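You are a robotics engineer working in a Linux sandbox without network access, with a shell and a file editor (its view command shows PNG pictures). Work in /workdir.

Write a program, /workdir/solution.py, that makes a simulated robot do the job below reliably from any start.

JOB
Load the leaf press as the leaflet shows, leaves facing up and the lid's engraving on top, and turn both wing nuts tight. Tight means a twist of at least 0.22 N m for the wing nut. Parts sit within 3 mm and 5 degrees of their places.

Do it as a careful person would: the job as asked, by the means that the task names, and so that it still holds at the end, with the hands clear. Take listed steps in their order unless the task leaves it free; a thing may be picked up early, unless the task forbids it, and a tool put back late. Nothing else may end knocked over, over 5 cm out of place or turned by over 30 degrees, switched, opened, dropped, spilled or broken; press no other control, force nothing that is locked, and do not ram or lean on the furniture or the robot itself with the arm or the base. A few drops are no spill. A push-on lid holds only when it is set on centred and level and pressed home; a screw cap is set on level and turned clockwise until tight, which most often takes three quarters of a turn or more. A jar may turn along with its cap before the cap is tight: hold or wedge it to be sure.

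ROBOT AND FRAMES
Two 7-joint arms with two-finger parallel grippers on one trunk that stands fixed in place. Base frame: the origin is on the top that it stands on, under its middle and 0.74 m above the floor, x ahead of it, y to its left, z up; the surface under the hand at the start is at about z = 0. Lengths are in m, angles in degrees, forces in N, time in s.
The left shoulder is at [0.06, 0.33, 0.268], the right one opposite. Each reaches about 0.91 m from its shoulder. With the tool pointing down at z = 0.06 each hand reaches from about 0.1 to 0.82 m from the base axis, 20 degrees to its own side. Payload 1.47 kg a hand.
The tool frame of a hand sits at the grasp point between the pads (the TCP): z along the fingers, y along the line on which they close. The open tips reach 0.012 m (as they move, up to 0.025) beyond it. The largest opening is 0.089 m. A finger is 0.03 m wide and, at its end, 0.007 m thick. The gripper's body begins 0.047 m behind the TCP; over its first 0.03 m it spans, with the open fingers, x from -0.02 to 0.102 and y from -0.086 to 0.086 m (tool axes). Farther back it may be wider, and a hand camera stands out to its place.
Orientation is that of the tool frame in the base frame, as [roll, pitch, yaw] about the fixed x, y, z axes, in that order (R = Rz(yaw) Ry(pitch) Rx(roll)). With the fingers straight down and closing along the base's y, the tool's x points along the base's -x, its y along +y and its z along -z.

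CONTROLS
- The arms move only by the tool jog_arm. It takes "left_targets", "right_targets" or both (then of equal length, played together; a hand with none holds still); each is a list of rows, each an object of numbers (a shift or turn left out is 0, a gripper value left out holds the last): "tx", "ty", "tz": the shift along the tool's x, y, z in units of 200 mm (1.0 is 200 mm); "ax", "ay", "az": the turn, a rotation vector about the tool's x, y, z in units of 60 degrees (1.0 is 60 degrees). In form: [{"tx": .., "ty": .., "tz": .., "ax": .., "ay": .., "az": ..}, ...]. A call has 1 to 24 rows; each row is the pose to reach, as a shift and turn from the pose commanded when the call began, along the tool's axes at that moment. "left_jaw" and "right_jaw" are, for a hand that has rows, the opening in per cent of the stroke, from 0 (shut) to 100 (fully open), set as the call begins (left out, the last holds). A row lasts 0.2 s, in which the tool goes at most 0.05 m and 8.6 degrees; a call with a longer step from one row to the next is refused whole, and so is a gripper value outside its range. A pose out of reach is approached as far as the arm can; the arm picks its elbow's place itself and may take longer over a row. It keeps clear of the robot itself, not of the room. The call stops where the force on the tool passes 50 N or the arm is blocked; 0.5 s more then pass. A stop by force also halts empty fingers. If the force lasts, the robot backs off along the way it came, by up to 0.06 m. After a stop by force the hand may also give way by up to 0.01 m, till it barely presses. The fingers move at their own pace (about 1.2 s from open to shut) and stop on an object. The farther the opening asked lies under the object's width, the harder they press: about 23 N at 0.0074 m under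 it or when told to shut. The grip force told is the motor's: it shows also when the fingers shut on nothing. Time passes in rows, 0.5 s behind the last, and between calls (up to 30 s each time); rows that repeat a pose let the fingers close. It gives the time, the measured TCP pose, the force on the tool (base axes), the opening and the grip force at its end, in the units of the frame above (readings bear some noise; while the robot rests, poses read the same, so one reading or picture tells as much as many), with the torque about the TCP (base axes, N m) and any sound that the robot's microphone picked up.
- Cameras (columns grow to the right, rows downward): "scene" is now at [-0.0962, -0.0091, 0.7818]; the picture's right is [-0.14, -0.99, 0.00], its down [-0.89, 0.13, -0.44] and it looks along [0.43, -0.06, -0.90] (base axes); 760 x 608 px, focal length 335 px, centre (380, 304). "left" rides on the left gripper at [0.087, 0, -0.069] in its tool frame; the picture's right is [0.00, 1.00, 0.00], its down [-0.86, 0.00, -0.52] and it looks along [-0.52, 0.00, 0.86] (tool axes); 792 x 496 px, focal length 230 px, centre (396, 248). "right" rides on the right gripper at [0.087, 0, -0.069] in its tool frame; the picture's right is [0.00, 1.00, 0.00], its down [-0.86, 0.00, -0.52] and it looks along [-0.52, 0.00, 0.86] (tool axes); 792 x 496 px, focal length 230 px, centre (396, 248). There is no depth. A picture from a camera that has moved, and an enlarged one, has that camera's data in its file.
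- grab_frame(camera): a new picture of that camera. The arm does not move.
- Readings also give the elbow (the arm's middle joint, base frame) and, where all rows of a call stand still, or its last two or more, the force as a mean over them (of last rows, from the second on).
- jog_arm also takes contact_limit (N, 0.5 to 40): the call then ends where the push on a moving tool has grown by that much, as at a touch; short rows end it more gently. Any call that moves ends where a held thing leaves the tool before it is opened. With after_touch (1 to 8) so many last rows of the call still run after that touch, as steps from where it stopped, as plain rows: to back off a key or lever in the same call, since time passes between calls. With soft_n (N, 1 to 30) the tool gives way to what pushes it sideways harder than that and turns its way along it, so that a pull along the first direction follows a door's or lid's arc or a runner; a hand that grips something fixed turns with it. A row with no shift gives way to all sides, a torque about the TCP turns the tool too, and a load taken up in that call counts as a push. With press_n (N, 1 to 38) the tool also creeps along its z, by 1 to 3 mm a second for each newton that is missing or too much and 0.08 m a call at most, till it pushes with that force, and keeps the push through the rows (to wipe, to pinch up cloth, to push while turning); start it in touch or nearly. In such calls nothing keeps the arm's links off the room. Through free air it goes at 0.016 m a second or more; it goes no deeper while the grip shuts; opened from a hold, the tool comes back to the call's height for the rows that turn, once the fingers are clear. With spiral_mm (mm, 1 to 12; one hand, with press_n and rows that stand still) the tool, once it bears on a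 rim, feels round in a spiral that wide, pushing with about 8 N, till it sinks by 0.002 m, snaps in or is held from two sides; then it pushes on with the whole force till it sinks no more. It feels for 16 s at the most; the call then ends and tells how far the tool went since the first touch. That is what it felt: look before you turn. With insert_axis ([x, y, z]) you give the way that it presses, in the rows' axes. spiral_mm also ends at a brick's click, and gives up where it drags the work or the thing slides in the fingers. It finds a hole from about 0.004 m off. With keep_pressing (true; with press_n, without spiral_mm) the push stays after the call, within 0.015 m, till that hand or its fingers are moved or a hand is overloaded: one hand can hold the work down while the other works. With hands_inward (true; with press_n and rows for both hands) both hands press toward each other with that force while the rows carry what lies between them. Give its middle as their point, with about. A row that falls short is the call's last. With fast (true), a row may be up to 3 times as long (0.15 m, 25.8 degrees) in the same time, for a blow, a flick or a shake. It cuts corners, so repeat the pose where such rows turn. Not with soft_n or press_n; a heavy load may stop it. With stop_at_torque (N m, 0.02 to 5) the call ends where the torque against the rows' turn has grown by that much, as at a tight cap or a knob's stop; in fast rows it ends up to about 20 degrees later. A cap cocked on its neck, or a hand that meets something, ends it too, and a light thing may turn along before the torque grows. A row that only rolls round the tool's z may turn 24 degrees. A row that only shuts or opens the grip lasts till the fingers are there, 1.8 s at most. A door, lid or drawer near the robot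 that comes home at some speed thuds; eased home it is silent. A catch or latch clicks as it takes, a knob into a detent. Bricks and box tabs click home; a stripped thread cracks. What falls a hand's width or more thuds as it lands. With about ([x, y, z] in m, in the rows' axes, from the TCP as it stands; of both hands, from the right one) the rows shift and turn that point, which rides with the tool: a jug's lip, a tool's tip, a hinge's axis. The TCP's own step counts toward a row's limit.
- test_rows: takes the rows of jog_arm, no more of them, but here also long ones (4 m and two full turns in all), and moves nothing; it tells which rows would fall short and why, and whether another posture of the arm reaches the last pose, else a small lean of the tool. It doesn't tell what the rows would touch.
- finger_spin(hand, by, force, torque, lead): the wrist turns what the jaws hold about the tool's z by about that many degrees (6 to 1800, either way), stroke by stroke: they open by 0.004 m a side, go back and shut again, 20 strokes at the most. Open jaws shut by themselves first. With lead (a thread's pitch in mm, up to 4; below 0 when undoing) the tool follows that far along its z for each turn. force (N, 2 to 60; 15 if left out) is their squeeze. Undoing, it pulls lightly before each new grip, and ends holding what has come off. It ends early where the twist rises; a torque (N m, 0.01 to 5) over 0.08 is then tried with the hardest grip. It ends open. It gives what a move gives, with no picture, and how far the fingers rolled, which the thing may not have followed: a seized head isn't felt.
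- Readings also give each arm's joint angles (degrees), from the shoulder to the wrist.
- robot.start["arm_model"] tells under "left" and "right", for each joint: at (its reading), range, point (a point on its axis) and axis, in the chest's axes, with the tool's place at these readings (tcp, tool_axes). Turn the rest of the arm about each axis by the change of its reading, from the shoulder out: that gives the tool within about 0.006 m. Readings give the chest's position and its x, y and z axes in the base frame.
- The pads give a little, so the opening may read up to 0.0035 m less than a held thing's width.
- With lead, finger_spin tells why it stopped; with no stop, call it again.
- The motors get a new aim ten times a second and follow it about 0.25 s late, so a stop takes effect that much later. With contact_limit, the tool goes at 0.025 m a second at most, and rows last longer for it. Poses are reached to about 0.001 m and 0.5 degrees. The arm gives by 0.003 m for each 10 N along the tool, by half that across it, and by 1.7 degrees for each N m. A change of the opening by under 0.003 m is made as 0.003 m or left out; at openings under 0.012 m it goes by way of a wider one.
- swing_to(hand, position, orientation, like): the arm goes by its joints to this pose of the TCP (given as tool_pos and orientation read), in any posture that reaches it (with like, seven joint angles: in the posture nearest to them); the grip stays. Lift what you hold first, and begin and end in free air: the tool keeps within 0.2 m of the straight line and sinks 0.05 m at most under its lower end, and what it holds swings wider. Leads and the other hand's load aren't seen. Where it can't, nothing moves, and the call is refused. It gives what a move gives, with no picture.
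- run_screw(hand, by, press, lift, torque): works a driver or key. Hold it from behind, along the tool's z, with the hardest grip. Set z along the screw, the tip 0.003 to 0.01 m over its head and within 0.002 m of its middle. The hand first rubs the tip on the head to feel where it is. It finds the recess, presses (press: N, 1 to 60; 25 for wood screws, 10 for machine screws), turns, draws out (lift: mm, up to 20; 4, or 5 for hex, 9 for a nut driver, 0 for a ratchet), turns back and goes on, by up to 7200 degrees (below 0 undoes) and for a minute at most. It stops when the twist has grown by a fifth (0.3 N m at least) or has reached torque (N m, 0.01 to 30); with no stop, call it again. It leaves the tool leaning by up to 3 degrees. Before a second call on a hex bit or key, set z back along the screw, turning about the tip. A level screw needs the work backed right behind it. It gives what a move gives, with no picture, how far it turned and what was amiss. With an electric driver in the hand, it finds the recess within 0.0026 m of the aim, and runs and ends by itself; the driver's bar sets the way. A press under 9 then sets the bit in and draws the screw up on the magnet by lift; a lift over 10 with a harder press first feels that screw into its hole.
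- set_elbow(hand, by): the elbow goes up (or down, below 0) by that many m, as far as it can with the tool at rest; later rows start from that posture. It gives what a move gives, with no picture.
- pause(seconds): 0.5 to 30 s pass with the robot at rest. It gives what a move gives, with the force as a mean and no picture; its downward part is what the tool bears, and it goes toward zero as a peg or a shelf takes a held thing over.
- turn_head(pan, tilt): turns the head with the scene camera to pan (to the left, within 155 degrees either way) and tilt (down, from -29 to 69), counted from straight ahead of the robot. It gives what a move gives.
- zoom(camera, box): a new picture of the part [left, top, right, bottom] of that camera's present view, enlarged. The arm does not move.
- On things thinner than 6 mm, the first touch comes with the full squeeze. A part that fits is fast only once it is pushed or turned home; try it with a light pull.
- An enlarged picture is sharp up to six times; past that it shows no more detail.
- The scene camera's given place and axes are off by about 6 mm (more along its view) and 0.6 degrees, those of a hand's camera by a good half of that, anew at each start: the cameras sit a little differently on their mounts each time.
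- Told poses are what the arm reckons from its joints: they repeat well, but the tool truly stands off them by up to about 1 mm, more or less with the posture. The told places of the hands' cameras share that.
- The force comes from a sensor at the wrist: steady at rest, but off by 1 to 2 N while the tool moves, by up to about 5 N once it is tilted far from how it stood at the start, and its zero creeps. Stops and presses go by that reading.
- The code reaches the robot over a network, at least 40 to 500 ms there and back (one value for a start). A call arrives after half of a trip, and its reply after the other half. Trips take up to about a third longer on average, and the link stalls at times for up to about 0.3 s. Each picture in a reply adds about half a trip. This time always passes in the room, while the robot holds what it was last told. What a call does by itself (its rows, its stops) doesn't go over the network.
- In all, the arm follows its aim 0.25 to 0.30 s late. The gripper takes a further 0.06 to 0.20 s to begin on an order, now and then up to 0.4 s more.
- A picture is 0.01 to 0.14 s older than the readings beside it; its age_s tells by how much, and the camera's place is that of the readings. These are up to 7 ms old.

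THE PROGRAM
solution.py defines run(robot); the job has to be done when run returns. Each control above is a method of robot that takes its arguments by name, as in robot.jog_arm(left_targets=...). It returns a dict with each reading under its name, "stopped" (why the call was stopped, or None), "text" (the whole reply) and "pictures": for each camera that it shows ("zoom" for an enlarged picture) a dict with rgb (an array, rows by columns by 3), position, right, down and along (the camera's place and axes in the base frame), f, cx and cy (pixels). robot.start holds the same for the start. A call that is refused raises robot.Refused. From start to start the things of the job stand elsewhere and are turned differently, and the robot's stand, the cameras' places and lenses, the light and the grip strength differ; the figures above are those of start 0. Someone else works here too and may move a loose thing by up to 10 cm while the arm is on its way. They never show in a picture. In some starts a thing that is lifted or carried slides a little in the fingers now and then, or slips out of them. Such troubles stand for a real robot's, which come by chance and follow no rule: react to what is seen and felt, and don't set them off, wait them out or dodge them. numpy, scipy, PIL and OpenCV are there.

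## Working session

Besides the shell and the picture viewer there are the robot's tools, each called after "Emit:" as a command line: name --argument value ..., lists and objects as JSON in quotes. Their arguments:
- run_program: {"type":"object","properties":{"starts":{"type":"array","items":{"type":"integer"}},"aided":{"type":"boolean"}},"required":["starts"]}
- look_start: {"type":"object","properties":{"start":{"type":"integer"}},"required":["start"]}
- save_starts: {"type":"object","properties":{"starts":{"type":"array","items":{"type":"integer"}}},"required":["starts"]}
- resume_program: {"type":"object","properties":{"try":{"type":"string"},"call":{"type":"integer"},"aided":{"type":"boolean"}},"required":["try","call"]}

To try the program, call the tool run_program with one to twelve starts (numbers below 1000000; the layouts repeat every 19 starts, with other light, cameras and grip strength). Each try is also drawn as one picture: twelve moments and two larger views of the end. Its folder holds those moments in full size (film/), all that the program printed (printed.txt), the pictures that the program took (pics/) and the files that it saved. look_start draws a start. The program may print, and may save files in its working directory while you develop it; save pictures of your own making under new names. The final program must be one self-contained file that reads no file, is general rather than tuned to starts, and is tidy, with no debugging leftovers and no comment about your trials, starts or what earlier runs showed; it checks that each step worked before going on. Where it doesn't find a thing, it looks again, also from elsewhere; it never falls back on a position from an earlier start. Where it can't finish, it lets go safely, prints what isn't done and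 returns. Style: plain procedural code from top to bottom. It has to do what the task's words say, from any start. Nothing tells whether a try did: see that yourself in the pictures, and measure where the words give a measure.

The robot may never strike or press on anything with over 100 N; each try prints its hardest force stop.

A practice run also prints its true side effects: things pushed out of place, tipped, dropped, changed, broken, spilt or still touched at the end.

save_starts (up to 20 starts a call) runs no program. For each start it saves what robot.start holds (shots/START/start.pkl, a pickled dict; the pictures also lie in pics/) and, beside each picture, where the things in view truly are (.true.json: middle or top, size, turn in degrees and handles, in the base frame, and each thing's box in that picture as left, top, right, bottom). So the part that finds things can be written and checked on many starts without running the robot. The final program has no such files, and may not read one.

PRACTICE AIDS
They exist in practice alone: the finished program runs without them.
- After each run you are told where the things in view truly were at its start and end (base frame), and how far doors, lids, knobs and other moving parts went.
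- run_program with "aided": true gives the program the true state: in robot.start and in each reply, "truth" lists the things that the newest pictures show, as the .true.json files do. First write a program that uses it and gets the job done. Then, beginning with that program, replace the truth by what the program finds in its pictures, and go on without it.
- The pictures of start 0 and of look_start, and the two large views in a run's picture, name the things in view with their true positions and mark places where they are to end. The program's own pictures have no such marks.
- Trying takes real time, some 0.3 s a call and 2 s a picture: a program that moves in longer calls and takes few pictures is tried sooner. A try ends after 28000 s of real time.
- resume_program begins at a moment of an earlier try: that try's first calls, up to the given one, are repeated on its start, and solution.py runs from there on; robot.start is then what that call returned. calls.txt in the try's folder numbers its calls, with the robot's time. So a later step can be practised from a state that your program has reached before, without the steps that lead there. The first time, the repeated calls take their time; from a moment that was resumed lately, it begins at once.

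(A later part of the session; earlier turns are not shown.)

```bash
cd /workdir/runs && grep -h -B1 "> tip_over" 04[034]_start*/trace.txt | grep "examine" | sed 's/.*nut \[//; s/\]//' | awk '$3>11 && $3<20 {print $3}' | sort -n | tr '\n' ' '; echo; grep -h -B3 "= tip_over False" 04[034]_start*/trace.txt | grep "examine\|none of" | cut -c1-150
```

```text
14.7 14.8 15.1 15.2 15.3 15.4 15.4 15.4 15.4 15.4 15.5 15.5 15.5 15.5 15.6 15.6 15.6 15.6 15.6 15.6 15.6 15.6 15.6 15.6 15.6 15.6 15.6 15.6 15.6 15.6 15.6 15.6 15.6 15.6 15.6 15.6 15.6 15.6 15.6 15.6 15.6 15.6 15.6 15.6 15.6 15.6 15.6 15.6 15.6 15.6 15.6 15.7 15.7 15.7 15.8 15.8 15.8 15.9 16. 16. 16. 16.1 16.1 
 660 1082.2     = examine l nut [ 179.9 -277.6   15.4] yaw -24.4 lean 94.1 | err [-0.1 -0.6] yaw 0.6 tilt 90 z [0.004, 0.027]
 495  703.1     = examine l nut [482.9 -61.5   7.5] yaw 16.0 lean 94.2 | err [-1.1 -0.5] yaw 1.0 tilt 94 z [-0.005, 0.021]
 530  759.3     = examine l nut [483.2 -66.1   7.4] yaw -56.3 lean 82.8 | err [ 0.2 -0.1] yaw 0.7 tilt 84 z [-0.006, 0.021]
 560  808.0     = examine l nut [483.  -66.1   7.6] yaw -55.8 lean 83.0 | err [ 0.  -0.1] yaw 1.2 tilt 84 z [-0.006, 0.021]
 410  702.9     = examine l nut [ 256.3 -118.2   15.6] yaw 110.8 lean 90.0 | err [ 0.3 -0.2] yaw -2.2 tilt 90 z [0.004, 0.027]
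 631 1133.5     = examine l nut [ 475.3 -167.6    7.5] yaw -169.2 lean 83.4 | err [-0.7 -0.6] yaw -0.2 tilt 84 z [-0.006, 0.021]
 589 1111.6     = examine l nut [ 166.4 -213.5    7. ] yaw 152.0 lean 92.7 | err [ 0.4 -0.5] yaw -1.0 tilt 98 z [-0.005, 0.02]
 589 1111.6       = first_in_reach left none of 1
 445  638.3     = examine l nut [ 487.5 -114.6    6.6] yaw 119.3 lean 90.0 | err [0.5 0.4] yaw 2.3 tilt 117 z [-0.005, 0.016]
 444  690.5     = examine l nut [154.5 -21.8   6.6] yaw 114.7 lean 90.0 | err [0.5 0.2] yaw 0.7 tilt 90 z [0.0, 0.014]
 528  826.1     = examine l nut [ 152.6 -272.4    6.6] yaw -108.6 lean 90.0 | err [ 0.6 -0.4] yaw -0.6 tilt 90 z [0.0, 0.014]
 742 1231.0     = examine l nut [150.3  55.2   6.6] yaw 112.8 lean 90.0 | err [0.3 0.2] yaw -0.2 tilt 90 z [-0.005, 0.018]
 822 1295.8     = examine l nut [ 162.7 -312.     6.6] yaw -9.6 lean 90.0 | err [-0.3  0. ] yaw -0.6 tilt 90 z [-0.003, 0.017]
 951 1446.5     = examine l nut [ 141.  -314.9    6.6] yaw 4.0 lean 90.0 | err [0.  0.1] yaw 2.0 tilt 90 z [-0.005, 0.018]
1045 1507.6     = examine l nut [ 141.  -315.     6.6] yaw 4.8 lean 90.0 | err [ 0. -0.] yaw 2.8 tilt 90 z [-0.005, 0.018]
1180 1554.3     = examine l nut [ 141.4 -315.     6.6] yaw 3.8 lean 90.0 | err [0.4 0. ] yaw 1.8 tilt 90 z [-0.005, 0.018]
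1317 1601.0     = examine l nut [ 141.  -315.     6.6] yaw 4.3 lean 90.0 | err [-0.  0.] yaw 2.3 tilt 90 z [-0.005, 0.018]
1451 1647.9     = examine l nut [ 141.  -315.     6.6] yaw 4.7 lean 90.0 | err [0. 0.] yaw 2.7 tilt 90 z [-0.005, 0.018]
 491  710.4     = examine l nut [372.7 -14.5  15.9] yaw 160.1 lean 92.3 | err [-0.3  0.5] yaw 0.1 tilt 90 z [0.004, 0.027]
 511  774.9     = examine l nut [ 232.4 -227.8   16. ] yaw -93.7 lean 88.2 | err [0.4 0.2] yaw -0.7 tilt 90 z [0.004, 0.027]
 707 1123.3     = examine l nut [ 109.  -231.     6.6] yaw -140.7 lean 90.0 | err [ 0. -0.] yaw -0.7 tilt 90 z [0.0, 0.014]
 707 1123.3       = first_in_reach left none of 2
 509  838.7     = examine l nut [ 264.6 -187.4   15.6] yaw 30.1 lean 90.0 | err [-0.4 -0.4] yaw 0.1 tilt 90 z [0.004, 0.027]
 671 1055.4     = examine l nut [ 179.8 -277.7   14.7] yaw -24.5 lean 90.8 | err [-0.2  0.3] yaw 0.5 tilt 90 z [0.004, 0.027]
 602  846.0     = examine l nut [152.8 -30.9   6.6] yaw 8.8 lean 90.0 | err [-0.2  0.1] yaw -0.2 tilt 90 z [0.0, 0.014]
 870 1267.5     = examine l nut [139.4  55.2   6.6] yaw 40.2 lean 90.0 | err [0.4 0.2] yaw 0.2 tilt 90 z [0.0, 0.014]
 485  891.5     = examine l nut [411.3  -3.4  15.6] yaw 118.0 lean 88.3 | err [ 0.3 -1.4] yaw -1.0 tilt 90 z [0.004, 0.027]
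 759 1129.2     = examine l nut [132.1  -1.3   6.6] yaw 120.1 lean 90.0 | err [ 0.1 -0.3] yaw -0.9 tilt 90 z [0.0, 0.014]
 801 1268.9     = examine l nut [ 166.6 -310.     6.6] yaw -38.4 lean 90.0 | err [-0.4 -1. ] yaw -0.4 tilt 101 z [-0.005, 0.018]
 396  588.5     = examine l nut [ 255.8 -118.4   15.6] yaw 109.0 lean 90.0 | err [-0.2 -0.4] yaw -4.0 tilt 90 z [0.004, 0.027]
 617  970.5     = examine l nut [ 474.6 -168.     7.9] yaw -169.8 lean 81.0 | err [-0.4 -1. ] yaw 0.2 tilt 84 z [-0.006, 0.021]
 439  678.9     = examine l nut [152.2 -31.5   6.6] yaw 9.3 lean 90.0 | err [-0.8 -0.5] yaw 0.3 tilt 90 z [0.0, 0.014]
 703 1169.8     = examine l nut [139.3  54.7   6.6] yaw 40.0 lean 90.0 | err [ 0.3 -0.3] yaw -0.0 tilt 90 z [0.0, 0.014]
 733 1218.2     = examine l nut [276.3   4.8  16.1] yaw -148.8 lean 94.9 | err [-0.7 -0.2] yaw 1.2 tilt 90 z [0.004, 0.027]
 580  948.1     = examine l nut [ 167.  -213.8    6.8] yaw -27.1 lean 95.2 | err [ 1.  -0.8] yaw -0.1 tilt 99 z [-0.005, 0.02]
 580  948.1       = first_in_reach left none of 1
 609  999.3     = examine l nut [ 167.1 -213.7    7. ] yaw 152.5 lean 94.9 | err [ 1.1 -0.7] yaw -0.5 tilt 99 z [-0.005, 0.02]
 609  999.3       = first_in_reach left none of 1
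 464  670.9     = examine l nut [154.3 -21.7   6.6] yaw 114.4 lean 90.0 | err [0.3 0.3] yaw 0.4 tilt 90 z [0.0, 0.014]
 673 1051.1     = examine l nut [ 152.5 -272.1    6.6] yaw -108.3 lean 90.0 | err [ 0.5 -0.1] yaw -0.3 tilt 90 z [0.0, 0.014]
 482  706.6     = examine l nut [376.7 -16.2  15.6] yaw -21.5 lean 90.0 | err [-0.3 -0.2] yaw -1.5 tilt 90 z [0.004, 0.027]
 770 1433.6     = examine l nut [ 108.6 -230.6    6.6] yaw -140.9 lean 90.0 | err [-0.4  0.4] yaw -0.9 tilt 90 z [0.0, 0.014]
 770 1433.6       = first_in_reach left none of 2
 624 1134.1     = examine l nut [ 182.9 -278.8   15.6] yaw -25.8 lean 90.0 | err [-0.1  0.2] yaw -0.8 tilt 90 z [0.004, 0.027]
 495  945.5     = examine l nut [482.8 -61.6   8.2] yaw -164.7 lean 96.6 | err [-1.2 -0.6] yaw 1.3 tilt 94 z [-0.005, 0.02]
 530 1019.0     = examine l nut [491.1 -56.6   7. ] yaw 6.1 lean 90.5 | err [-0.9 -1.6] yaw 2.1 tilt 90 z [-0.005, 0.018]
```

```bash
cd /workdir/my && cat build.sh && ./build.sh && wc -l /workdir/solution.py && tail -30 /workdir/solution.py && python3 -m pyflakes /workdir/solution.py; diff /workdir/solution.py /workdir/my/solution_045.py
```

```text
#!/bin/bash
cd /workdir/my; cat parts/*.py > ../solution.py
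for f in "$@"; do cat $f >> ../solution.py; done
python -m pyflakes ../solution.py 2>/dev/null; python -c "import ast;ast.parse(open('/workdir/solution.py').read())"; wc -l ../solution.py
2097 ../solution.py
2097 /workdir/solution.py
    state.clear()
    state.update(robot.start, robot=robot, things=[], held=None, top="base", stack=0.0, nuts_on={}, searched=set(), fallen=set(),
                 turning_line=0.32, needed=[*LAYERS, "washer", "washer", "base", "nut", "nut"], random=np.random.default_rng(0),
                 gain={}, mount={}, camera={}, lens={})
    for hand in SIDE:
        picture, pose = robot.start["pictures"][hand], tool(hand)
        state["gain"][hand], state["mount"][hand] = np.ones(3), np.zeros(6)
        state["camera"][hand] = to_local(pose, picture["position"])
        state["lens"][hand] = (pose["axes"].T @ np.column_stack([picture["right"], picture["down"], picture["along"]]),
                               picture["f"], np.array([picture["cx"], picture["cy"]]))


def run(robot):
    begin(robot)
    steps = [("set up the left camera", prepare, "left"), ("set up the right camera", prepare, "right")]
    steps += [(f"lay layer {number} ({kind})", load_layer, number) for number, kind in enumerate(LAYERS, 1)]
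    steps += [(f"lay the {side} washer", load_washer, end) for end, side in enumerate(("right", "left"))]
    steps += [(f"screw on the {side} wing nut", load_nut, end) for end, side in enumerate(("right", "left"))]
    for done, (_, step, argument) in enumerate(steps):
        try:
            persist(step, argument)
        except Trouble as trouble:
            print(f"Stopped: {trouble}. Not done: " + "; ".join(name for name, _, _ in steps[done:]) + ".")
            break
    else:
        print("The leaf press is loaded and both wing nuts are tight.")
    try:
        recover()
    except Trouble as trouble:
        print(f"Couldn't get a hand clear: {trouble}.")
712,718d711
< def floor_points(near, half, step):
<     """A grid on the table and the board. The points just beside the board are moved onto its rim."""
<     table, corner = grid(near * [1, 1, 0], half, step).reshape(-1, 3), np.array([BOARD_WIDTH, BOARD_LENGTH, 0]) * 0.4999
<     on_board = from_local(state["board"], np.clip(to_local(state["board"], table), -corner, corner))
<     return np.where(np.linalg.norm((on_board - table)[:, :2], axis=1, keepdims=True) < step, on_board, table)
< 
< 
760c753,755
<     parts += [floor_points(near, 0.06, 0.002), floor_points(near, 0.21, 0.005 if without and without["kind"] in THICK else 0.02)]
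---
>     for half, step in ((0.06, 0.002), (0.21, 0.005 if without and without["kind"] in THICK else 0.02)):
>         floor = grid(near * [1, 1, 0], half, step).reshape(-1, 3)
>         parts.append(floor + np.outer(floor_height(floor), UP))
1187c1182
<         return option.get("cost", 0) + crowding(option["poses"][-1]) + state["random"].uniform(0, min(state["mishaps"], 6))
---
>         return option.get("cost", 0) + crowding(option["poses"][-1]) + state["random"].uniform(0, state["mishaps"])
1457,1458c1452
<     margin = (0.0015, 0.003, 0.0005)[state["mishaps"] % 3]  # a finger may have caught on something, or there was no room
<     spare = room(pose, points, opening, width - 0.002, margin) - 0.0004
---
>     spare = room(pose, points, opening, width - 0.002, 0.0015) - 0.0004
2061c2055
<             if state["mishaps"] > 10:
---
>             if state["mishaps"] > 7:
python3.13: No module named pyflakes
```

Emit:
run_program --starts '[134,136,138,139,141,142,148,150,151,152,154,160]'

```text
start 134: the program ran to its end; ended at 1530 s after 811 calls; force stops 0; side effects: none; picture: runs/051_start134/film.png
truly, at the start (base frame, m): press base middle [0.322, -0.189, 0.041], turned -89.0 degrees; felt pad middle [0.408, 0.024, 0.024], turned -89.0 degrees; red leaf blotter middle [0.314, -0.401, 0.024], turned -89.0 degrees; yellow leaf blotter middle [0.212, 0.022, 0.024], turned -89.0 degrees; green leaf blotter middle [0.412, -0.4, 0.024], turned -89.0 degrees; felt pad middle [0.216, -0.402, 0.024], turned -89.0 degrees; press lid middle [0.31, 0.023, 0.027], turned -89.0 degrees; steel washer middle [0.216, -0.164, 0.02], turned -89.0 degrees; steel washer middle [0.217, -0.216, 0.02], turned -89.0 degrees; wing nut middle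 [0.395, -0.165, 0.016], turned 127.0 degrees; wing nut middle [0.181, -0.278, 0.016], turned -25.0 degrees; leaf press leaflet middle [0.589, -0.23, 0.133], turned -88.0 degrees; letter n block middle [0.4, 0.168, 0.021], turned -84.0 degrees; teal project board middle [0.312, -0.189, 0.011], turned -89.0 degrees; letter y block middle [0.325, 0.168, 0.021], turned -84.0 degrees; letter o block middle [0.4, 0.23, 0.021], turned -95.0 degrees
truly, at the end (base frame, m): press base middle [0.328, -0.189, 0.041], turned -103.0 degrees; felt pad middle [0.328, -0.189, 0.048], turned -103.0 degrees; red leaf blotter middle [0.328, -0.189, 0.032], turned 78.0 degrees; yellow leaf blotter middle [0.329, -0.189, 0.037], turned -103.0 degrees; green leaf blotter middle [0.329, -0.189, 0.042], turned 77.0 degrees; felt pad middle [0.328, -0.189, 0.027], turned 78.0 degrees; press lid middle [0.328, -0.189, 0.057], turned -103.0 degrees; steel washer middle [0.343, -0.121, 0.065], turned -75.0 degrees; wing nut middle [0.313, -0.257, 0.076], turned -28.0 degrees; wing nut middle [0.343, -0.12, 0.076], turned -15.0 degrees; letter a block middle [0.325, 0.49, 0.021], turned -90.0 degrees; iron chase middle [0.335, 0.36, 0.023], turned -90.0 degrees; thumb nut middle [0.25, 0.49, 0.017], turned 90.0 degrees; laundry tub middle [0.282, -0.97, 0.043], turned -90.0 degrees; locking bar middle [0.207, 0.36, 0.023], turned 0.0 degrees; blue project board middle [0.325, 0.36, 0.005], turned -90.0 degrees
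The leaf press is loaded and both wing nuts are tight.

start 136: the program ran to its end; ended at 1469 s after 863 calls; force stops 0; side effects: none; picture: runs/051_start136/film.png
truly, at the start (base frame, m): press base middle [0.392, -0.175, 0.041], turned 168.0 degrees; felt pad middle [0.399, -0.013, 0.024], turned -88.0 degrees; red leaf blotter middle [0.314, -0.44, 0.024], turned -88.0 degrees; yellow leaf blotter middle [0.203, -0.02, 0.024], turned -88.0 degrees; green leaf blotter middle [0.412, -0.437, 0.024], turned -88.0 degrees; felt pad middle [0.216, -0.443, 0.024], turned -88.0 degrees; press lid middle [0.301, -0.017, 0.027], turned -88.0 degrees; steel washer middle [0.212, -0.205, 0.02], turned -88.0 degrees; steel washer middle [0.213, -0.257, 0.02], turned -88.0 degrees; wing nut middle [0.244, -0.162, 0.016], turned -142.0 degrees; wing nut middle [0.134, -0.031, 0.007], turned -32.0 degrees; leaf press leaflet middle [0.604, -0.19, 0.133], turned -91.0 degrees; letter n block middle [0.4, 0.168, 0.021], turned -84.0 degrees; letter y block middle [0.325, 0.168, 0.021], turned -84.0 degrees; letter o block middle [0.4, 0.23, 0.021], turned -95.0 degrees; green leaf block middle [0.325, 0.23, 0.021], turned -84.0 degrees
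truly, at the end (base frame, m): press base middle [0.329, -0.23, 0.041], turned 83.0 degrees; felt pad middle [0.329, -0.231, 0.048], turned -97.0 degrees; red leaf blotter middle [0.33, -0.23, 0.032], turned 83.0 degrees; yellow leaf blotter middle [0.33, -0.23, 0.037], turned -97.0 degrees; green leaf blotter middle [0.33, -0.23, 0.042], turned 83.0 degrees; felt pad middle [0.329, -0.23, 0.027], turned 83.0 degrees; press lid middle [0.33, -0.231, 0.057], turned -97.0 degrees; steel washer middle [0.321, -0.3, 0.065], turned -99.0 degrees; steel washer middle [0.337, -0.161, 0.065], turned -71.0 degrees; wing nut middle [0.32, -0.3, 0.076], turned -28.0 degrees; wing nut middle [0.338, -0.161, 0.076], turned -17.0 degrees; letter a block middle [0.325, 0.49, 0.021], turned -90.0 degrees; iron chase middle [0.335, 0.36, 0.023], turned -90.0 degrees; thumb nut middle [0.25, 0.49, 0.017], turned 90.0 degrees; locking bar middle [0.207, 0.36, 0.023], turned 0.0 degrees; laundry tub middle [0.282, -0.97, 0.043], turned -90.0 degrees
The leaf press is loaded and both wing nuts are tight.

start 138: the program ran to its end; ended at 1690 s after 931 calls; force stops 0; side effects: none; picture: runs/051_start138/film.png
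truly, at the start (base frame, m): press base middle [0.322, -0.209, 0.041], turned -97.0 degrees; felt pad middle [0.435, -0.009, 0.024], turned -97.0 degrees; red leaf blotter middle [0.285, -0.418, 0.024], turned -97.0 degrees; yellow leaf blotter middle [0.241, 0.015, 0.024], turned -97.0 degrees; green leaf blotter middle [0.383, -0.43, 0.024], turned -97.0 degrees; felt pad middle [0.188, -0.405, 0.024], turned -97.0 degrees; press lid middle [0.338, 0.003, 0.027], turned -97.0 degrees; steel washer middle [0.221, -0.17, 0.02], turned -97.0 degrees; steel washer middle [0.214, -0.221, 0.02], turned -97.0 degrees; wing nut middle [0.255, -0.117, 0.016], turned 113.0 degrees; wing nut middle [0.474, -0.167, 0.008], turned -172.0 degrees; leaf press leaflet middle [0.618, -0.196, 0.133], turned -89.0 degrees; teal project board middle [0.312, -0.207, 0.011], turned -97.0 degrees; letter n block middle [0.4, 0.168, 0.021], turned -84.0 degrees; letter y block middle [0.325, 0.168, 0.021], turned -84.0 degrees; letter o block middle [0.4, 0.23, 0.021], turned -95.0 degrees
truly, at the end (base frame, m): press base middle [0.368, -0.216, 0.041], turned -111.0 degrees; felt pad middle [0.368, -0.216, 0.048], turned -111.0 degrees; red leaf blotter middle [0.368, -0.215, 0.032], turned 69.0 degrees; yellow leaf blotter middle [0.368, -0.216, 0.037], turned -111.0 degrees; green leaf blotter middle [0.367, -0.216, 0.042], turned 69.0 degrees; felt pad middle [0.368, -0.215, 0.027], turned -111.0 degrees; press lid middle [0.368, -0.216, 0.057], turned -111.0 degrees; steel washer middle [0.394, -0.151, 0.065], turned -89.0 degrees; wing nut middle [0.394, -0.15, 0.076], turned -12.0 degrees; wing nut middle [0.343, -0.281, 0.076], turned -26.0 degrees; letter a block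 middle [0.325, 0.49, 0.021], turned -90.0 degrees; iron chase middle [0.335, 0.36, 0.023], turned -90.0 degrees; thumb nut middle [0.25, 0.49, 0.017], turned 90.0 degrees; laundry tub middle [0.282, -0.97, 0.043], turned -90.0 degrees; locking bar middle [0.207, 0.36, 0.023], turned 0.0 degrees; blue project board middle [0.325, 0.36, 0.005], turned -90.0 degrees
Trying again: the right arm was stopped: stopped in row 7 (right hand): the held thing left the tool; the commanded pose is now the measured one.
The leaf press is loaded and both wing nuts are tight.

start 139: the program ran to its end; ended at 1546 s after 923 calls; force stops 0; side effects: none; picture: runs/051_start139/film.png
truly, at the start (base frame, m): press base middle [0.374, -0.071, 0.041], turned 28.0 degrees; felt pad middle [0.423, 0.137, 0.024], turned -90.0 degrees; red leaf blotter middle [0.325, -0.287, 0.024], turned -90.0 degrees; yellow leaf blotter middle [0.227, 0.137, 0.024], turned -90.0 degrees; green leaf blotter middle [0.423, -0.287, 0.024], turned -90.0 degrees; felt pad middle [0.227, -0.287, 0.024], turned -90.0 degrees; press lid middle [0.325, 0.137, 0.027], turned -90.0 degrees; steel washer middle [0.23, -0.049, 0.02], turned -90.0 degrees; steel washer middle [0.23, -0.101, 0.02], turned -90.0 degrees; wing nut middle [0.139, 0.055, 0.007], turned 40.0 degrees; wing nut middle [0.153, -0.031, 0.007], turned 9.0 degrees; teal project board middle [0.325, -0.075, 0.011], turned -90.0 degrees; letter n block middle [0.4, 0.268, 0.021], turned -84.0 degrees; letter y block middle [0.325, 0.268, 0.021], turned -84.0 degrees; leaf press leaflet middle [0.606, -0.123, 0.133], turned -91.0 degrees; letter h block middle [0.25, 0.268, 0.021], turned -95.0 degrees
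truly, at the end (base frame, m): press base middle [0.349, -0.076, 0.041], turned 82.0 degrees; felt pad middle [0.349, -0.075, 0.048], turned -98.0 degrees; red leaf blotter middle [0.35, -0.076, 0.032], turned -98.0 degrees; yellow leaf blotter middle [0.349, -0.077, 0.037], turned -98.0 degrees; green leaf blotter middle [0.349, -0.076, 0.042], turned -98.0 degrees; felt pad middle [0.349, -0.076, 0.027], turned -98.0 degrees; press lid middle [0.349, -0.076, 0.057], turned -99.0 degrees; steel washer middle [0.359, -0.007, 0.065], turned -91.0 degrees; wing nut middle [0.359, -0.006, 0.076], turned -5.0 degrees; laundry tub middle [0.282, -0.87, 0.043], turned -90.0 degrees; iron chase middle [0.335, 0.46, 0.023], turned -90.0 degrees; green leaf block middle [0.325, 0.33, 0.021], turned -84.0 degrees; locking bar middle [0.207, 0.46, 0.023], turned 0.0 degrees; thumb nut middle [0.25, 0.33, 0.017], turned 90.0 degrees; blue project board middle [0.325, 0.46, 0.005], turned -90.0 degrees; letter o block middle [0.4, 0.33, 0.021], turned -95.0 degrees
Trying again: the fingers missed the nut.
Trying again: the nut isn't where it was.
The leaf press is loaded and both wing nuts are tight.

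start 141: the program ran to its end; ended at 1323 s after 803 calls; force stops 0; side effects: none; picture: runs/051_start141/film.png
truly, at the start (base frame, m): press base middle [0.363, -0.124, 0.041], turned -98.0 degrees; felt pad middle [0.405, 0.087, 0.024], turned -86.0 degrees; red leaf blotter middle [0.336, -0.343, 0.024], turned -86.0 degrees; yellow leaf blotter middle [0.21, 0.074, 0.024], turned -86.0 degrees; green leaf blotter middle [0.434, -0.336, 0.024], turned -86.0 degrees; felt pad middle [0.238, -0.349, 0.024], turned -86.0 degrees; press lid middle [0.308, 0.08, 0.027], turned -86.0 degrees; steel washer middle [0.225, -0.112, 0.02], turned -86.0 degrees; steel washer middle [0.229, -0.164, 0.02], turned -86.0 degrees; wing nut middle [0.168, -0.214, 0.01], turned -30.0 degrees; wing nut middle [0.467, -0.165, 0.015], turned -115.0 degrees; leaf press leaflet middle [0.61, -0.067, 0.133], turned -91.0 degrees; teal project board middle [0.322, -0.131, 0.011], turned -86.0 degrees; letter n block middle [0.4, 0.268, 0.021], turned -84.0 degrees; letter y block middle [0.325, 0.268, 0.021], turned -84.0 degrees; letter h block middle [0.25, 0.268, 0.021], turned -95.0 degrees
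truly, at the end (base frame, m): press base middle [0.371, -0.125, 0.041], turned -109.0 degrees; felt pad middle [0.371, -0.125, 0.048], turned -109.0 degrees; red leaf blotter middle [0.371, -0.125, 0.032], turned 71.0 degrees; yellow leaf blotter middle [0.371, -0.126, 0.037], turned -109.0 degrees; green leaf blotter middle [0.371, -0.124, 0.042], turned 71.0 degrees; felt pad middle [0.371, -0.125, 0.027], turned 71.0 degrees; press lid middle [0.371, -0.125, 0.057], turned -109.0 degrees; steel washer middle [0.347, -0.191, 0.065], turned -77.0 degrees; steel washer middle [0.394, -0.059, 0.065], turned -94.0 degrees; wing nut middle [0.394, -0.059, 0.076], turned -7.0 degrees; wing nut middle [0.348, -0.191, 0.076], turned -22.0 degrees; laundry tub middle [0.282, -0.87, 0.043], turned -90.0 degrees; iron chase middle [0.335, 0.46, 0.023], turned -90.0 degrees; green leaf block middle [0.325, 0.33, 0.021], turned -84.0 degrees; locking bar middle [0.207, 0.46, 0.023], turned 0.0 degrees; thumb nut middle [0.25, 0.33, 0.017], turned 90.0 degrees
The leaf press is loaded and both wing nuts are tight.

start 142: the program ran to its end; ended at 1847 s after 1070 calls; force stops 0; side effects: none; picture: runs/051_start142/film.png
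truly, at the start (base frame, m): press base middle [0.361, -0.146, 0.041], turned 178.0 degrees; felt pad middle [0.423, 0.087, 0.024], turned -90.0 degrees; red leaf blotter middle [0.325, -0.337, 0.024], turned -90.0 degrees; yellow leaf blotter middle [0.227, 0.087, 0.024], turned -90.0 degrees; green leaf blotter middle [0.423, -0.337, 0.024], turned -90.0 degrees; felt pad middle [0.227, -0.337, 0.024], turned -90.0 degrees; press lid middle [0.325, 0.087, 0.027], turned -90.0 degrees; steel washer middle [0.23, -0.099, 0.02], turned -90.0 degrees; steel washer middle [0.23, -0.151, 0.02], turned -90.0 degrees; wing nut middle [0.151, 0.045, 0.007], turned -4.0 degrees; wing nut middle [0.486, -0.114, 0.007], turned 118.0 degrees; leaf press leaflet middle [0.614, -0.125, 0.133], turned -90.0 degrees; teal project board middle [0.325, -0.125, 0.011], turned -90.0 degrees; letter n block middle [0.4, 0.218, 0.021], turned -84.0 degrees; letter y block middle [0.325, 0.218, 0.021], turned -84.0 degrees; letter o block middle [0.4, 0.28, 0.021], turned -95.0 degrees
truly, at the end (base frame, m): press base middle [0.344, -0.123, 0.041], turned -99.0 degrees; felt pad middle [0.344, -0.123, 0.048], turned -100.0 degrees; red leaf blotter middle [0.345, -0.123, 0.032], turned 81.0 degrees; yellow leaf blotter middle [0.345, -0.123, 0.037], turned -99.0 degrees; green leaf blotter middle [0.344, -0.123, 0.042], turned 81.0 degrees; felt pad middle [0.344, -0.123, 0.027], turned -100.0 degrees; press lid middle [0.344, -0.124, 0.057], turned -99.0 degrees; steel washer middle [0.356, -0.055, 0.065], turned -93.0 degrees; wing nut middle [0.356, -0.054, 0.076], turned -10.0 degrees; wing nut middle [0.333, -0.192, 0.076], turned 158.0 degrees; laundry tub middle [0.282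, -0.92, 0.043], turned -90.0 degrees; iron chase middle [0.335, 0.41, 0.023], turned -90.0 degrees; locking bar middle [0.207, 0.41, 0.023], turned 0.0 degrees; blue project board middle [0.325, 0.41, 0.005], turned -90.0 degrees; letter a block middle [0.325, 0.54, 0.021], turned -90.0 degrees; thumb nut middle [0.25, 0.54, 0.017], turned 90.0 degrees
Trying again: the left arm was stopped: stopped in row 8 (left hand): the held thing left the tool; the commanded pose is now the measured one.
Trying again: the right arm was stopped: stopped in row 3 (right hand): the held thing left the tool; the commanded pose is now the measured one.
The leaf press is loaded and both wing nuts are tight.

start 148: the program ran to its end; ended at 1624 s after 844 calls; force stops 0; side effects: none; picture: runs/051_start148/film.png
truly, at the start (base frame, m): press base middle [0.376, -0.162, 0.041], turned -172.0 degrees; felt pad middle [0.437, 0.091, 0.024], turned -96.0 degrees; red leaf blotter middle [0.293, -0.32, 0.024], turned -96.0 degrees; yellow leaf blotter middle [0.242, 0.112, 0.024], turned -96.0 degrees; green leaf blotter middle [0.391, -0.331, 0.024], turned -96.0 degrees; felt pad middle [0.196, -0.309, 0.024], turned -96.0 degrees; press lid middle [0.34, 0.101, 0.027], turned -96.0 degrees; steel washer middle [0.225, -0.073, 0.02], turned -96.0 degrees; steel washer middle [0.219, -0.125, 0.02], turned -96.0 degrees; wing nut middle [0.375, -0.015, 0.016], turned -20.0 degrees; wing nut middle [0.365, -0.049, 0.016], turned 178.0 degrees; leaf press leaflet middle [0.62, -0.091, 0.133], turned -89.0 degrees; teal project board middle [0.316, -0.109, 0.011], turned -96.0 degrees; letter n block middle [0.4, 0.268, 0.021], turned -84.0 degrees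; letter y block middle [0.325, 0.268, 0.021], turned -84.0 degrees
truly, at the end (base frame, m): press base middle [0.3, -0.106, 0.041], turned -107.0 degrees; felt pad middle [0.301, -0.105, 0.048], turned -107.0 degrees; red leaf blotter middle [0.301, -0.106, 0.032], turned -107.0 degrees; yellow leaf blotter middle [0.301, -0.106, 0.037], turned -107.0 degrees; green leaf blotter middle [0.3, -0.105, 0.042], turned -106.0 degrees; felt pad middle [0.301, -0.105, 0.027], turned -107.0 degrees; press lid middle [0.301, -0.105, 0.057], turned -107.0 degrees; steel washer middle [0.28, -0.173, 0.065], turned -101.0 degrees; steel washer middle [0.32, -0.04, 0.065], turned -71.0 degrees; wing nut middle [0.28, -0.173, 0.076], turned -27.0 degrees; wing nut middle [0.32, -0.039, 0.076], turned -13.0 degrees; laundry tub middle [0.282, -0.87, 0.043], turned -90.0 degrees; iron chase middle [0.335, 0.46, 0.023], turned -90.0 degrees; green leaf block middle [0.325, 0.33, 0.021], turned -84.0 degrees; locking bar middle [0.207, 0.46, 0.023], turned 0.0 degrees; thumb nut middle [0.25, 0.33, 0.017], turned 90.0 degrees
The leaf press is loaded and both wing nuts are tight.

start 150: the program ran to its end; ended at 1578 s after 975 calls; force stops 0; side effects: none; picture: runs/051_start150/film.png
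truly, at the start (base frame, m): press base middle [0.4, -0.261, 0.041], turned -45.0 degrees; felt pad middle [0.443, -0.07, 0.024], turned -89.0 degrees; red leaf blotter middle [0.349, -0.495, 0.024], turned -89.0 degrees; yellow leaf blotter middle [0.247, -0.072, 0.024], turned -89.0 degrees; green leaf blotter middle [0.447, -0.494, 0.024], turned -89.0 degrees; felt pad middle [0.251, -0.496, 0.024], turned -89.0 degrees; press lid middle [0.345, -0.071, 0.027], turned -89.0 degrees; steel washer middle [0.252, -0.258, 0.02], turned -89.0 degrees; steel washer middle [0.252, -0.31, 0.02], turned -89.0 degrees; wing nut middle [0.144, -0.451, 0.007], turned 143.0 degrees; wing nut middle [0.143, -0.515, 0.007], turned -30.0 degrees; letter n block middle [0.4, 0.068, 0.021], turned -84.0 degrees; letter y block middle [0.325, 0.068, 0.021], turned -84.0 degrees; letter h block middle [0.25, 0.068, 0.021], turned -95.0 degrees; letter o block middle [0.4, 0.13, 0.021], turned -95.0 degrees; green leaf block middle [0.325, 0.13, 0.021], turned -84.0 degrees
truly, at the end (base frame, m): press base middle [0.371, -0.282, 0.041], turned -97.0 degrees; felt pad middle [0.37, -0.282, 0.048], turned -97.0 degrees; red leaf blotter middle [0.371, -0.282, 0.032], turned 83.0 degrees; yellow leaf blotter middle [0.371, -0.282, 0.037], turned -97.0 degrees; green leaf blotter middle [0.371, -0.282, 0.042], turned 83.0 degrees; felt pad middle [0.37, -0.283, 0.027], turned 83.0 degrees; press lid middle [0.37, -0.282, 0.057], turned -97.0 degrees; steel washer middle [0.362, -0.352, 0.065], turned 147.0 degrees; steel washer middle [0.38, -0.213, 0.065], turned -69.0 degrees; wing nut middle [0.362, -0.352, 0.076], turned 37.0 degrees; wing nut middle [0.379, -0.213,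 0.076], turned -16.0 degrees; letter a block middle [0.325, 0.39, 0.021], turned -90.0 degrees; thumb nut middle [0.25, 0.39, 0.017], turned 90.0 degrees; letter k block middle [0.4, 0.39, 0.021], turned -95.0 degrees; iron chase middle [0.335, 0.26, 0.023], turned -90.0 degrees; locking bar middle [0.207, 0.26, 0.023], turned 0.0 degrees
Trying again: the nut slipped out.
Trying again: the left arm was stopped: stopped in row 3 (left hand): the held thing left the tool; the commanded pose is now the measured one.
The leaf press is loaded and both wing nuts are tight.

start 151: the program ran to its end; ended at 1533 s after 917 calls; force stops 0; side effects: none; picture: runs/051_start151/film.png
truly, at the start (base frame, m): press base middle [0.349, -0.153, 0.041], turned 152.0 degrees; felt pad middle [0.383, 0.034, 0.024], turned -91.0 degrees; red leaf blotter middle [0.277, -0.388, 0.024], turned -91.0 degrees; yellow leaf blotter middle [0.187, 0.037, 0.024], turned -91.0 degrees; green leaf blotter middle [0.375, -0.39, 0.024], turned -91.0 degrees; felt pad middle [0.179, -0.387, 0.024], turned -91.0 degrees; press lid middle [0.285, 0.036, 0.027], turned -91.0 degrees; steel washer middle [0.187, -0.149, 0.02], turned -91.0 degrees; steel washer middle [0.186, -0.201, 0.02], turned -91.0 degrees; wing nut middle [0.309, -0.26, 0.016], turned -66.0 degrees; wing nut middle [0.109, -0.231, 0.007], turned -140.0 degrees; leaf press leaflet middle [0.561, -0.141, 0.133], turned -89.0 degrees; teal project board middle [0.281, -0.176, 0.011], turned -91.0 degrees; letter n block middle [0.35, 0.218, 0.021], turned -84.0 degrees; letter y block middle [0.275, 0.218, 0.021], turned -84.0 degrees; letter h block middle [0.2, 0.218, 0.021], turned -95.0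 degrees
truly, at the end (base frame, m): press base middle [0.301, -0.176, 0.041], turned 76.0 degrees; felt pad middle [0.301, -0.176, 0.048], turned -104.0 degrees; red leaf blotter middle [0.3, -0.175, 0.032], turned 76.0 degrees; yellow leaf blotter middle [0.301, -0.176, 0.037], turned -104.0 degrees; green leaf blotter middle [0.301, -0.176, 0.042], turned 76.0 degrees; felt pad middle [0.302, -0.176, 0.027], turned -104.0 degrees; press lid middle [0.302, -0.176, 0.057], turned -104.0 degrees; steel washer middle [0.284, -0.243, 0.065], turned -104.0 degrees; steel washer middle [0.318, -0.108, 0.065], turned -75.0 degrees; wing nut middle [0.284, -0.244, 0.076], turned -31.0 degrees; wing nut middle [0.317, -0.108, 0.076], turned -18.0 degrees; laundry tub middle [0.232, -0.92, 0.043], turned -90.0 degrees; iron chase middle [0.285, 0.41, 0.023], turned -90.0 degrees; blue project board middle [0.275, 0.41, 0.005], turned -90.0 degrees; letter a block middle [0.275, 0.54, 0.021], turned -90.0 degrees; letter k block middle [0.35, 0.54, 0.021], turned -95.0 degrees
The leaf press is loaded and both wing nuts are tight.

start 152: the program ran to its end; ended at 2087 s after 1215 calls; force stops 0; side effects: none; picture: runs/051_start152/film.png
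truly, at the start (base frame, m): press base middle [0.406, -0.109, 0.041], turned 90.0 degrees; felt pad middle [0.421, 0.1, 0.024], turned -89.0 degrees; red leaf blotter middle [0.327, -0.325, 0.024], turned -89.0 degrees; yellow leaf blotter middle [0.225, 0.098, 0.024], turned -89.0 degrees; green leaf blotter middle [0.425, -0.324, 0.024], turned -89.0 degrees; felt pad middle [0.229, -0.326, 0.024], turned -89.0 degrees; press lid middle [0.323, 0.099, 0.027], turned -89.0 degrees; steel washer middle [0.23, -0.088, 0.02], turned -89.0 degrees; steel washer middle [0.231, -0.14, 0.02], turned -89.0 degrees; wing nut middle [0.345, -0.117, 0.016], turned -36.0 degrees; wing nut middle [0.128, -0.04, 0.007], turned 7.0 degrees; leaf press leaflet middle [0.618, -0.121, 0.133], turned -91.0 degrees; teal project board middle [0.325, -0.113, 0.011], turned -89.0 degrees; letter n block middle [0.4, 0.268, 0.021], turned -84.0 degrees; letter y block middle [0.325, 0.268, 0.021], turned -84.0 degrees; letter o block middle [0.4, 0.33, 0.021], turned -95.0 degrees
truly, at the end (base frame, m): press base middle [0.353, -0.112, 0.041], turned 82.0 degrees; felt pad middle [0.354, -0.113, 0.048], turned -98.0 degrees; red leaf blotter middle [0.354, -0.112, 0.032], turned -98.0 degrees; yellow leaf blotter middle [0.354, -0.113, 0.037], turned -98.0 degrees; green leaf blotter middle [0.353, -0.112, 0.042], turned -98.0 degrees; felt pad middle [0.353, -0.112, 0.027], turned -98.0 degrees; press lid middle [0.354, -0.113, 0.057], turned -98.0 degrees; steel washer middle [0.363, -0.044, 0.065], turned -90.0 degrees; wing nut middle [0.344, -0.182, 0.076], turned 159.0 degrees; wing nut middle [0.362, -0.043, 0.076], turned -9.0 degrees; laundry tub middle [0.282,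 -0.87, 0.043], turned -90.0 degrees; iron chase middle [0.335, 0.46, 0.023], turned -90.0 degrees; green leaf block middle [0.325, 0.33, 0.021], turned -84.0 degrees; locking bar middle [0.207, 0.46, 0.023], turned 0.0 degrees; thumb nut middle [0.25, 0.33, 0.017], turned 90.0 degrees; blue project board middle [0.325, 0.46, 0.005], turned -90.0 degrees
Trying again: the left arm was stopped: stopped in row 8 (left hand): the held thing left the tool; the commanded pose is now the measured one.
Trying again: the left arm was stopped: stopped in row 5 (left hand): the held thing left the tool; the commanded pose is now the measured one.
Trying again: the left arm was stopped: stopped in row 5 (left hand): the held thing left the tool; the commanded pose is now the measured one.
The leaf press is loaded and both wing nuts are tight.

start 154: the program ran to its end; ended at 1529 s after 929 calls; force stops 0; side effects: none; picture: runs/051_start154/film.png
truly, at the start (base frame, m): press base middle [0.117, -0.138, 0.032], turned 80.0 degrees; felt pad middle [0.423, 0.137, 0.024], turned -90.0 degrees; red leaf blotter middle [0.325, -0.287, 0.024], turned -90.0 degrees; yellow leaf blotter middle [0.227, 0.137, 0.024], turned -90.0 degrees; green leaf blotter middle [0.423, -0.287, 0.024], turned -90.0 degrees; felt pad middle [0.227, -0.287, 0.024], turned -90.0 degrees; press lid middle [0.325, 0.137, 0.027], turned -90.0 degrees; steel washer middle [0.23, -0.049, 0.02], turned -90.0 degrees; steel washer middle [0.23, -0.101, 0.02], turned -90.0 degrees; wing nut middle [0.466, 0.015, 0.016], turned -177.0 degrees; wing nut middle [0.483, -0.061, 0.008], turned 15.0 degrees; leaf press leaflet middle [0.614, -0.075, 0.133], turned -90.0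 degrees; teal project board middle [0.325, -0.075, 0.011], turned -90.0 degrees; letter n block middle [0.4, 0.268, 0.021], turned -84.0 degrees; letter y block middle [0.325, 0.268, 0.021], turned -84.0 degrees; letter o block middle [0.4, 0.33, 0.021], turned -95.0 degrees
truly, at the end (base frame, m): press base middle [0.351, -0.074, 0.041], turned 83.0 degrees; felt pad middle [0.35, -0.074, 0.048], turned -97.0 degrees; red leaf blotter middle [0.351, -0.074, 0.032], turned -97.0 degrees; yellow leaf blotter middle [0.351, -0.075, 0.037], turned -97.0 degrees; green leaf blotter middle [0.351, -0.074, 0.042], turned -97.0 degrees; felt pad middle [0.351, -0.074, 0.027], turned -97.0 degrees; press lid middle [0.35, -0.075, 0.057], turned -97.0 degrees; steel washer middle [0.36, -0.005, 0.065], turned -90.0 degrees; wing nut middle [0.359, -0.005, 0.076], turned -4.0 degrees; wing nut middle [0.342, -0.144, 0.076], turned -18.0 degrees; laundry tub middle [0.282, -0.87, 0.043], turned -90.0 degrees; iron chase middle [0.335, 0.46, 0.023], turned -90.0 degrees; green leaf block middle [0.325, 0.33, 0.021], turned -84.0 degrees; locking bar middle [0.207, 0.46, 0.023], turned 0.0 degrees; thumb nut middle [0.25, 0.33, 0.017], turned 90.0 degrees; blue project board middle [0.325, 0.46, 0.005], turned -90.0 degrees
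Trying again: the fingers missed the nut.
Trying again: the fingers missed the nut.
Trying again: the fingers missed the nut.
The leaf press is loaded and both wing nuts are tight.

start 160: the program ran to its end; ended at 1885 s after 1120 calls; force stops 0; side effects: none; picture: runs/051_start160/film.png
truly, at the start (base frame, m): press base middle [0.363, -0.123, 0.041], turned -98.0 degrees; felt pad middle [0.405, 0.087, 0.024], turned -86.0 degrees; red leaf blotter middle [0.336, -0.343, 0.024], turned -86.0 degrees; yellow leaf blotter middle [0.21, 0.074, 0.024], turned -86.0 degrees; green leaf blotter middle [0.434, -0.336, 0.024], turned -86.0 degrees; felt pad middle [0.238, -0.349, 0.024], turned -86.0 degrees; press lid middle [0.307, 0.08, 0.027], turned -86.0 degrees; steel washer middle [0.225, -0.112, 0.02], turned -86.0 degrees; steel washer middle [0.229, -0.164, 0.02], turned -86.0 degrees; wing nut middle [0.168, -0.214, 0.01], turned -30.0 degrees; wing nut middle [0.467, -0.165, 0.015], turned -115.0 degrees; leaf press leaflet middle [0.61, -0.067, 0.133], turned -91.0 degrees; teal project board middle [0.322, -0.131, 0.011], turned -86.0 degrees; letter n block middle [0.4, 0.268, 0.021], turned -84.0 degrees; letter y block middle [0.325, 0.268, 0.021], turned -84.0 degrees
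truly, at the end (base frame, m): press base middle [0.359, -0.132, 0.041], turned -111.0 degrees; felt pad middle [0.359, -0.132, 0.048], turned -111.0 degrees; red leaf blotter middle [0.359, -0.131, 0.032], turned 69.0 degrees; yellow leaf blotter middle [0.359, -0.131, 0.037], turned -111.0 degrees; green leaf blotter middle [0.359, -0.131, 0.042], turned -111.0 degrees; felt pad middle [0.359, -0.132, 0.027], turned 69.0 degrees; press lid middle [0.359, -0.132, 0.057], turned -111.0 degrees; steel washer middle [0.384, -0.067, 0.065], turned -100.0 degrees; wing nut middle [0.384, -0.066, 0.076], turned -9.0 degrees; laundry tub middle [0.282, -0.87, 0.043], turned -90.0 degrees; iron chase middle [0.335, 0.46, 0.023], turned -90.0 degrees; green leaf block middle [0.325, 0.33, 0.021], turned -84.0 degrees; locking bar middle [0.207, 0.46, 0.023], turned 0.0 degrees; thumb nut middle [0.25, 0.33, 0.017], turned 90.0 degrees; blue project board middle [0.325, 0.46, 0.005], turned -90.0 degrees; letter o block middle [0.4, 0.33, 0.021], turned -95.0 degrees
Trying again: the right arm was stopped: stopped in row 1 (right hand): the held thing left the tool; the commanded pose is now the measured one.
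Trying again: the right arm was stopped: stopped in row 10 (right hand): the held thing left the tool; the commanded pose is now the measured one.
Trying again: the left arm was stopped: stopped in row 4 (left hand): the held thing left the tool; the commanded pose is now the measured one.
Trying again: the left arm was stopped: stopped in row 5 (left hand): the held thing left the tool; the commanded pose is now the measured one.
The leaf press is loaded and both wing nuts are tight.
```

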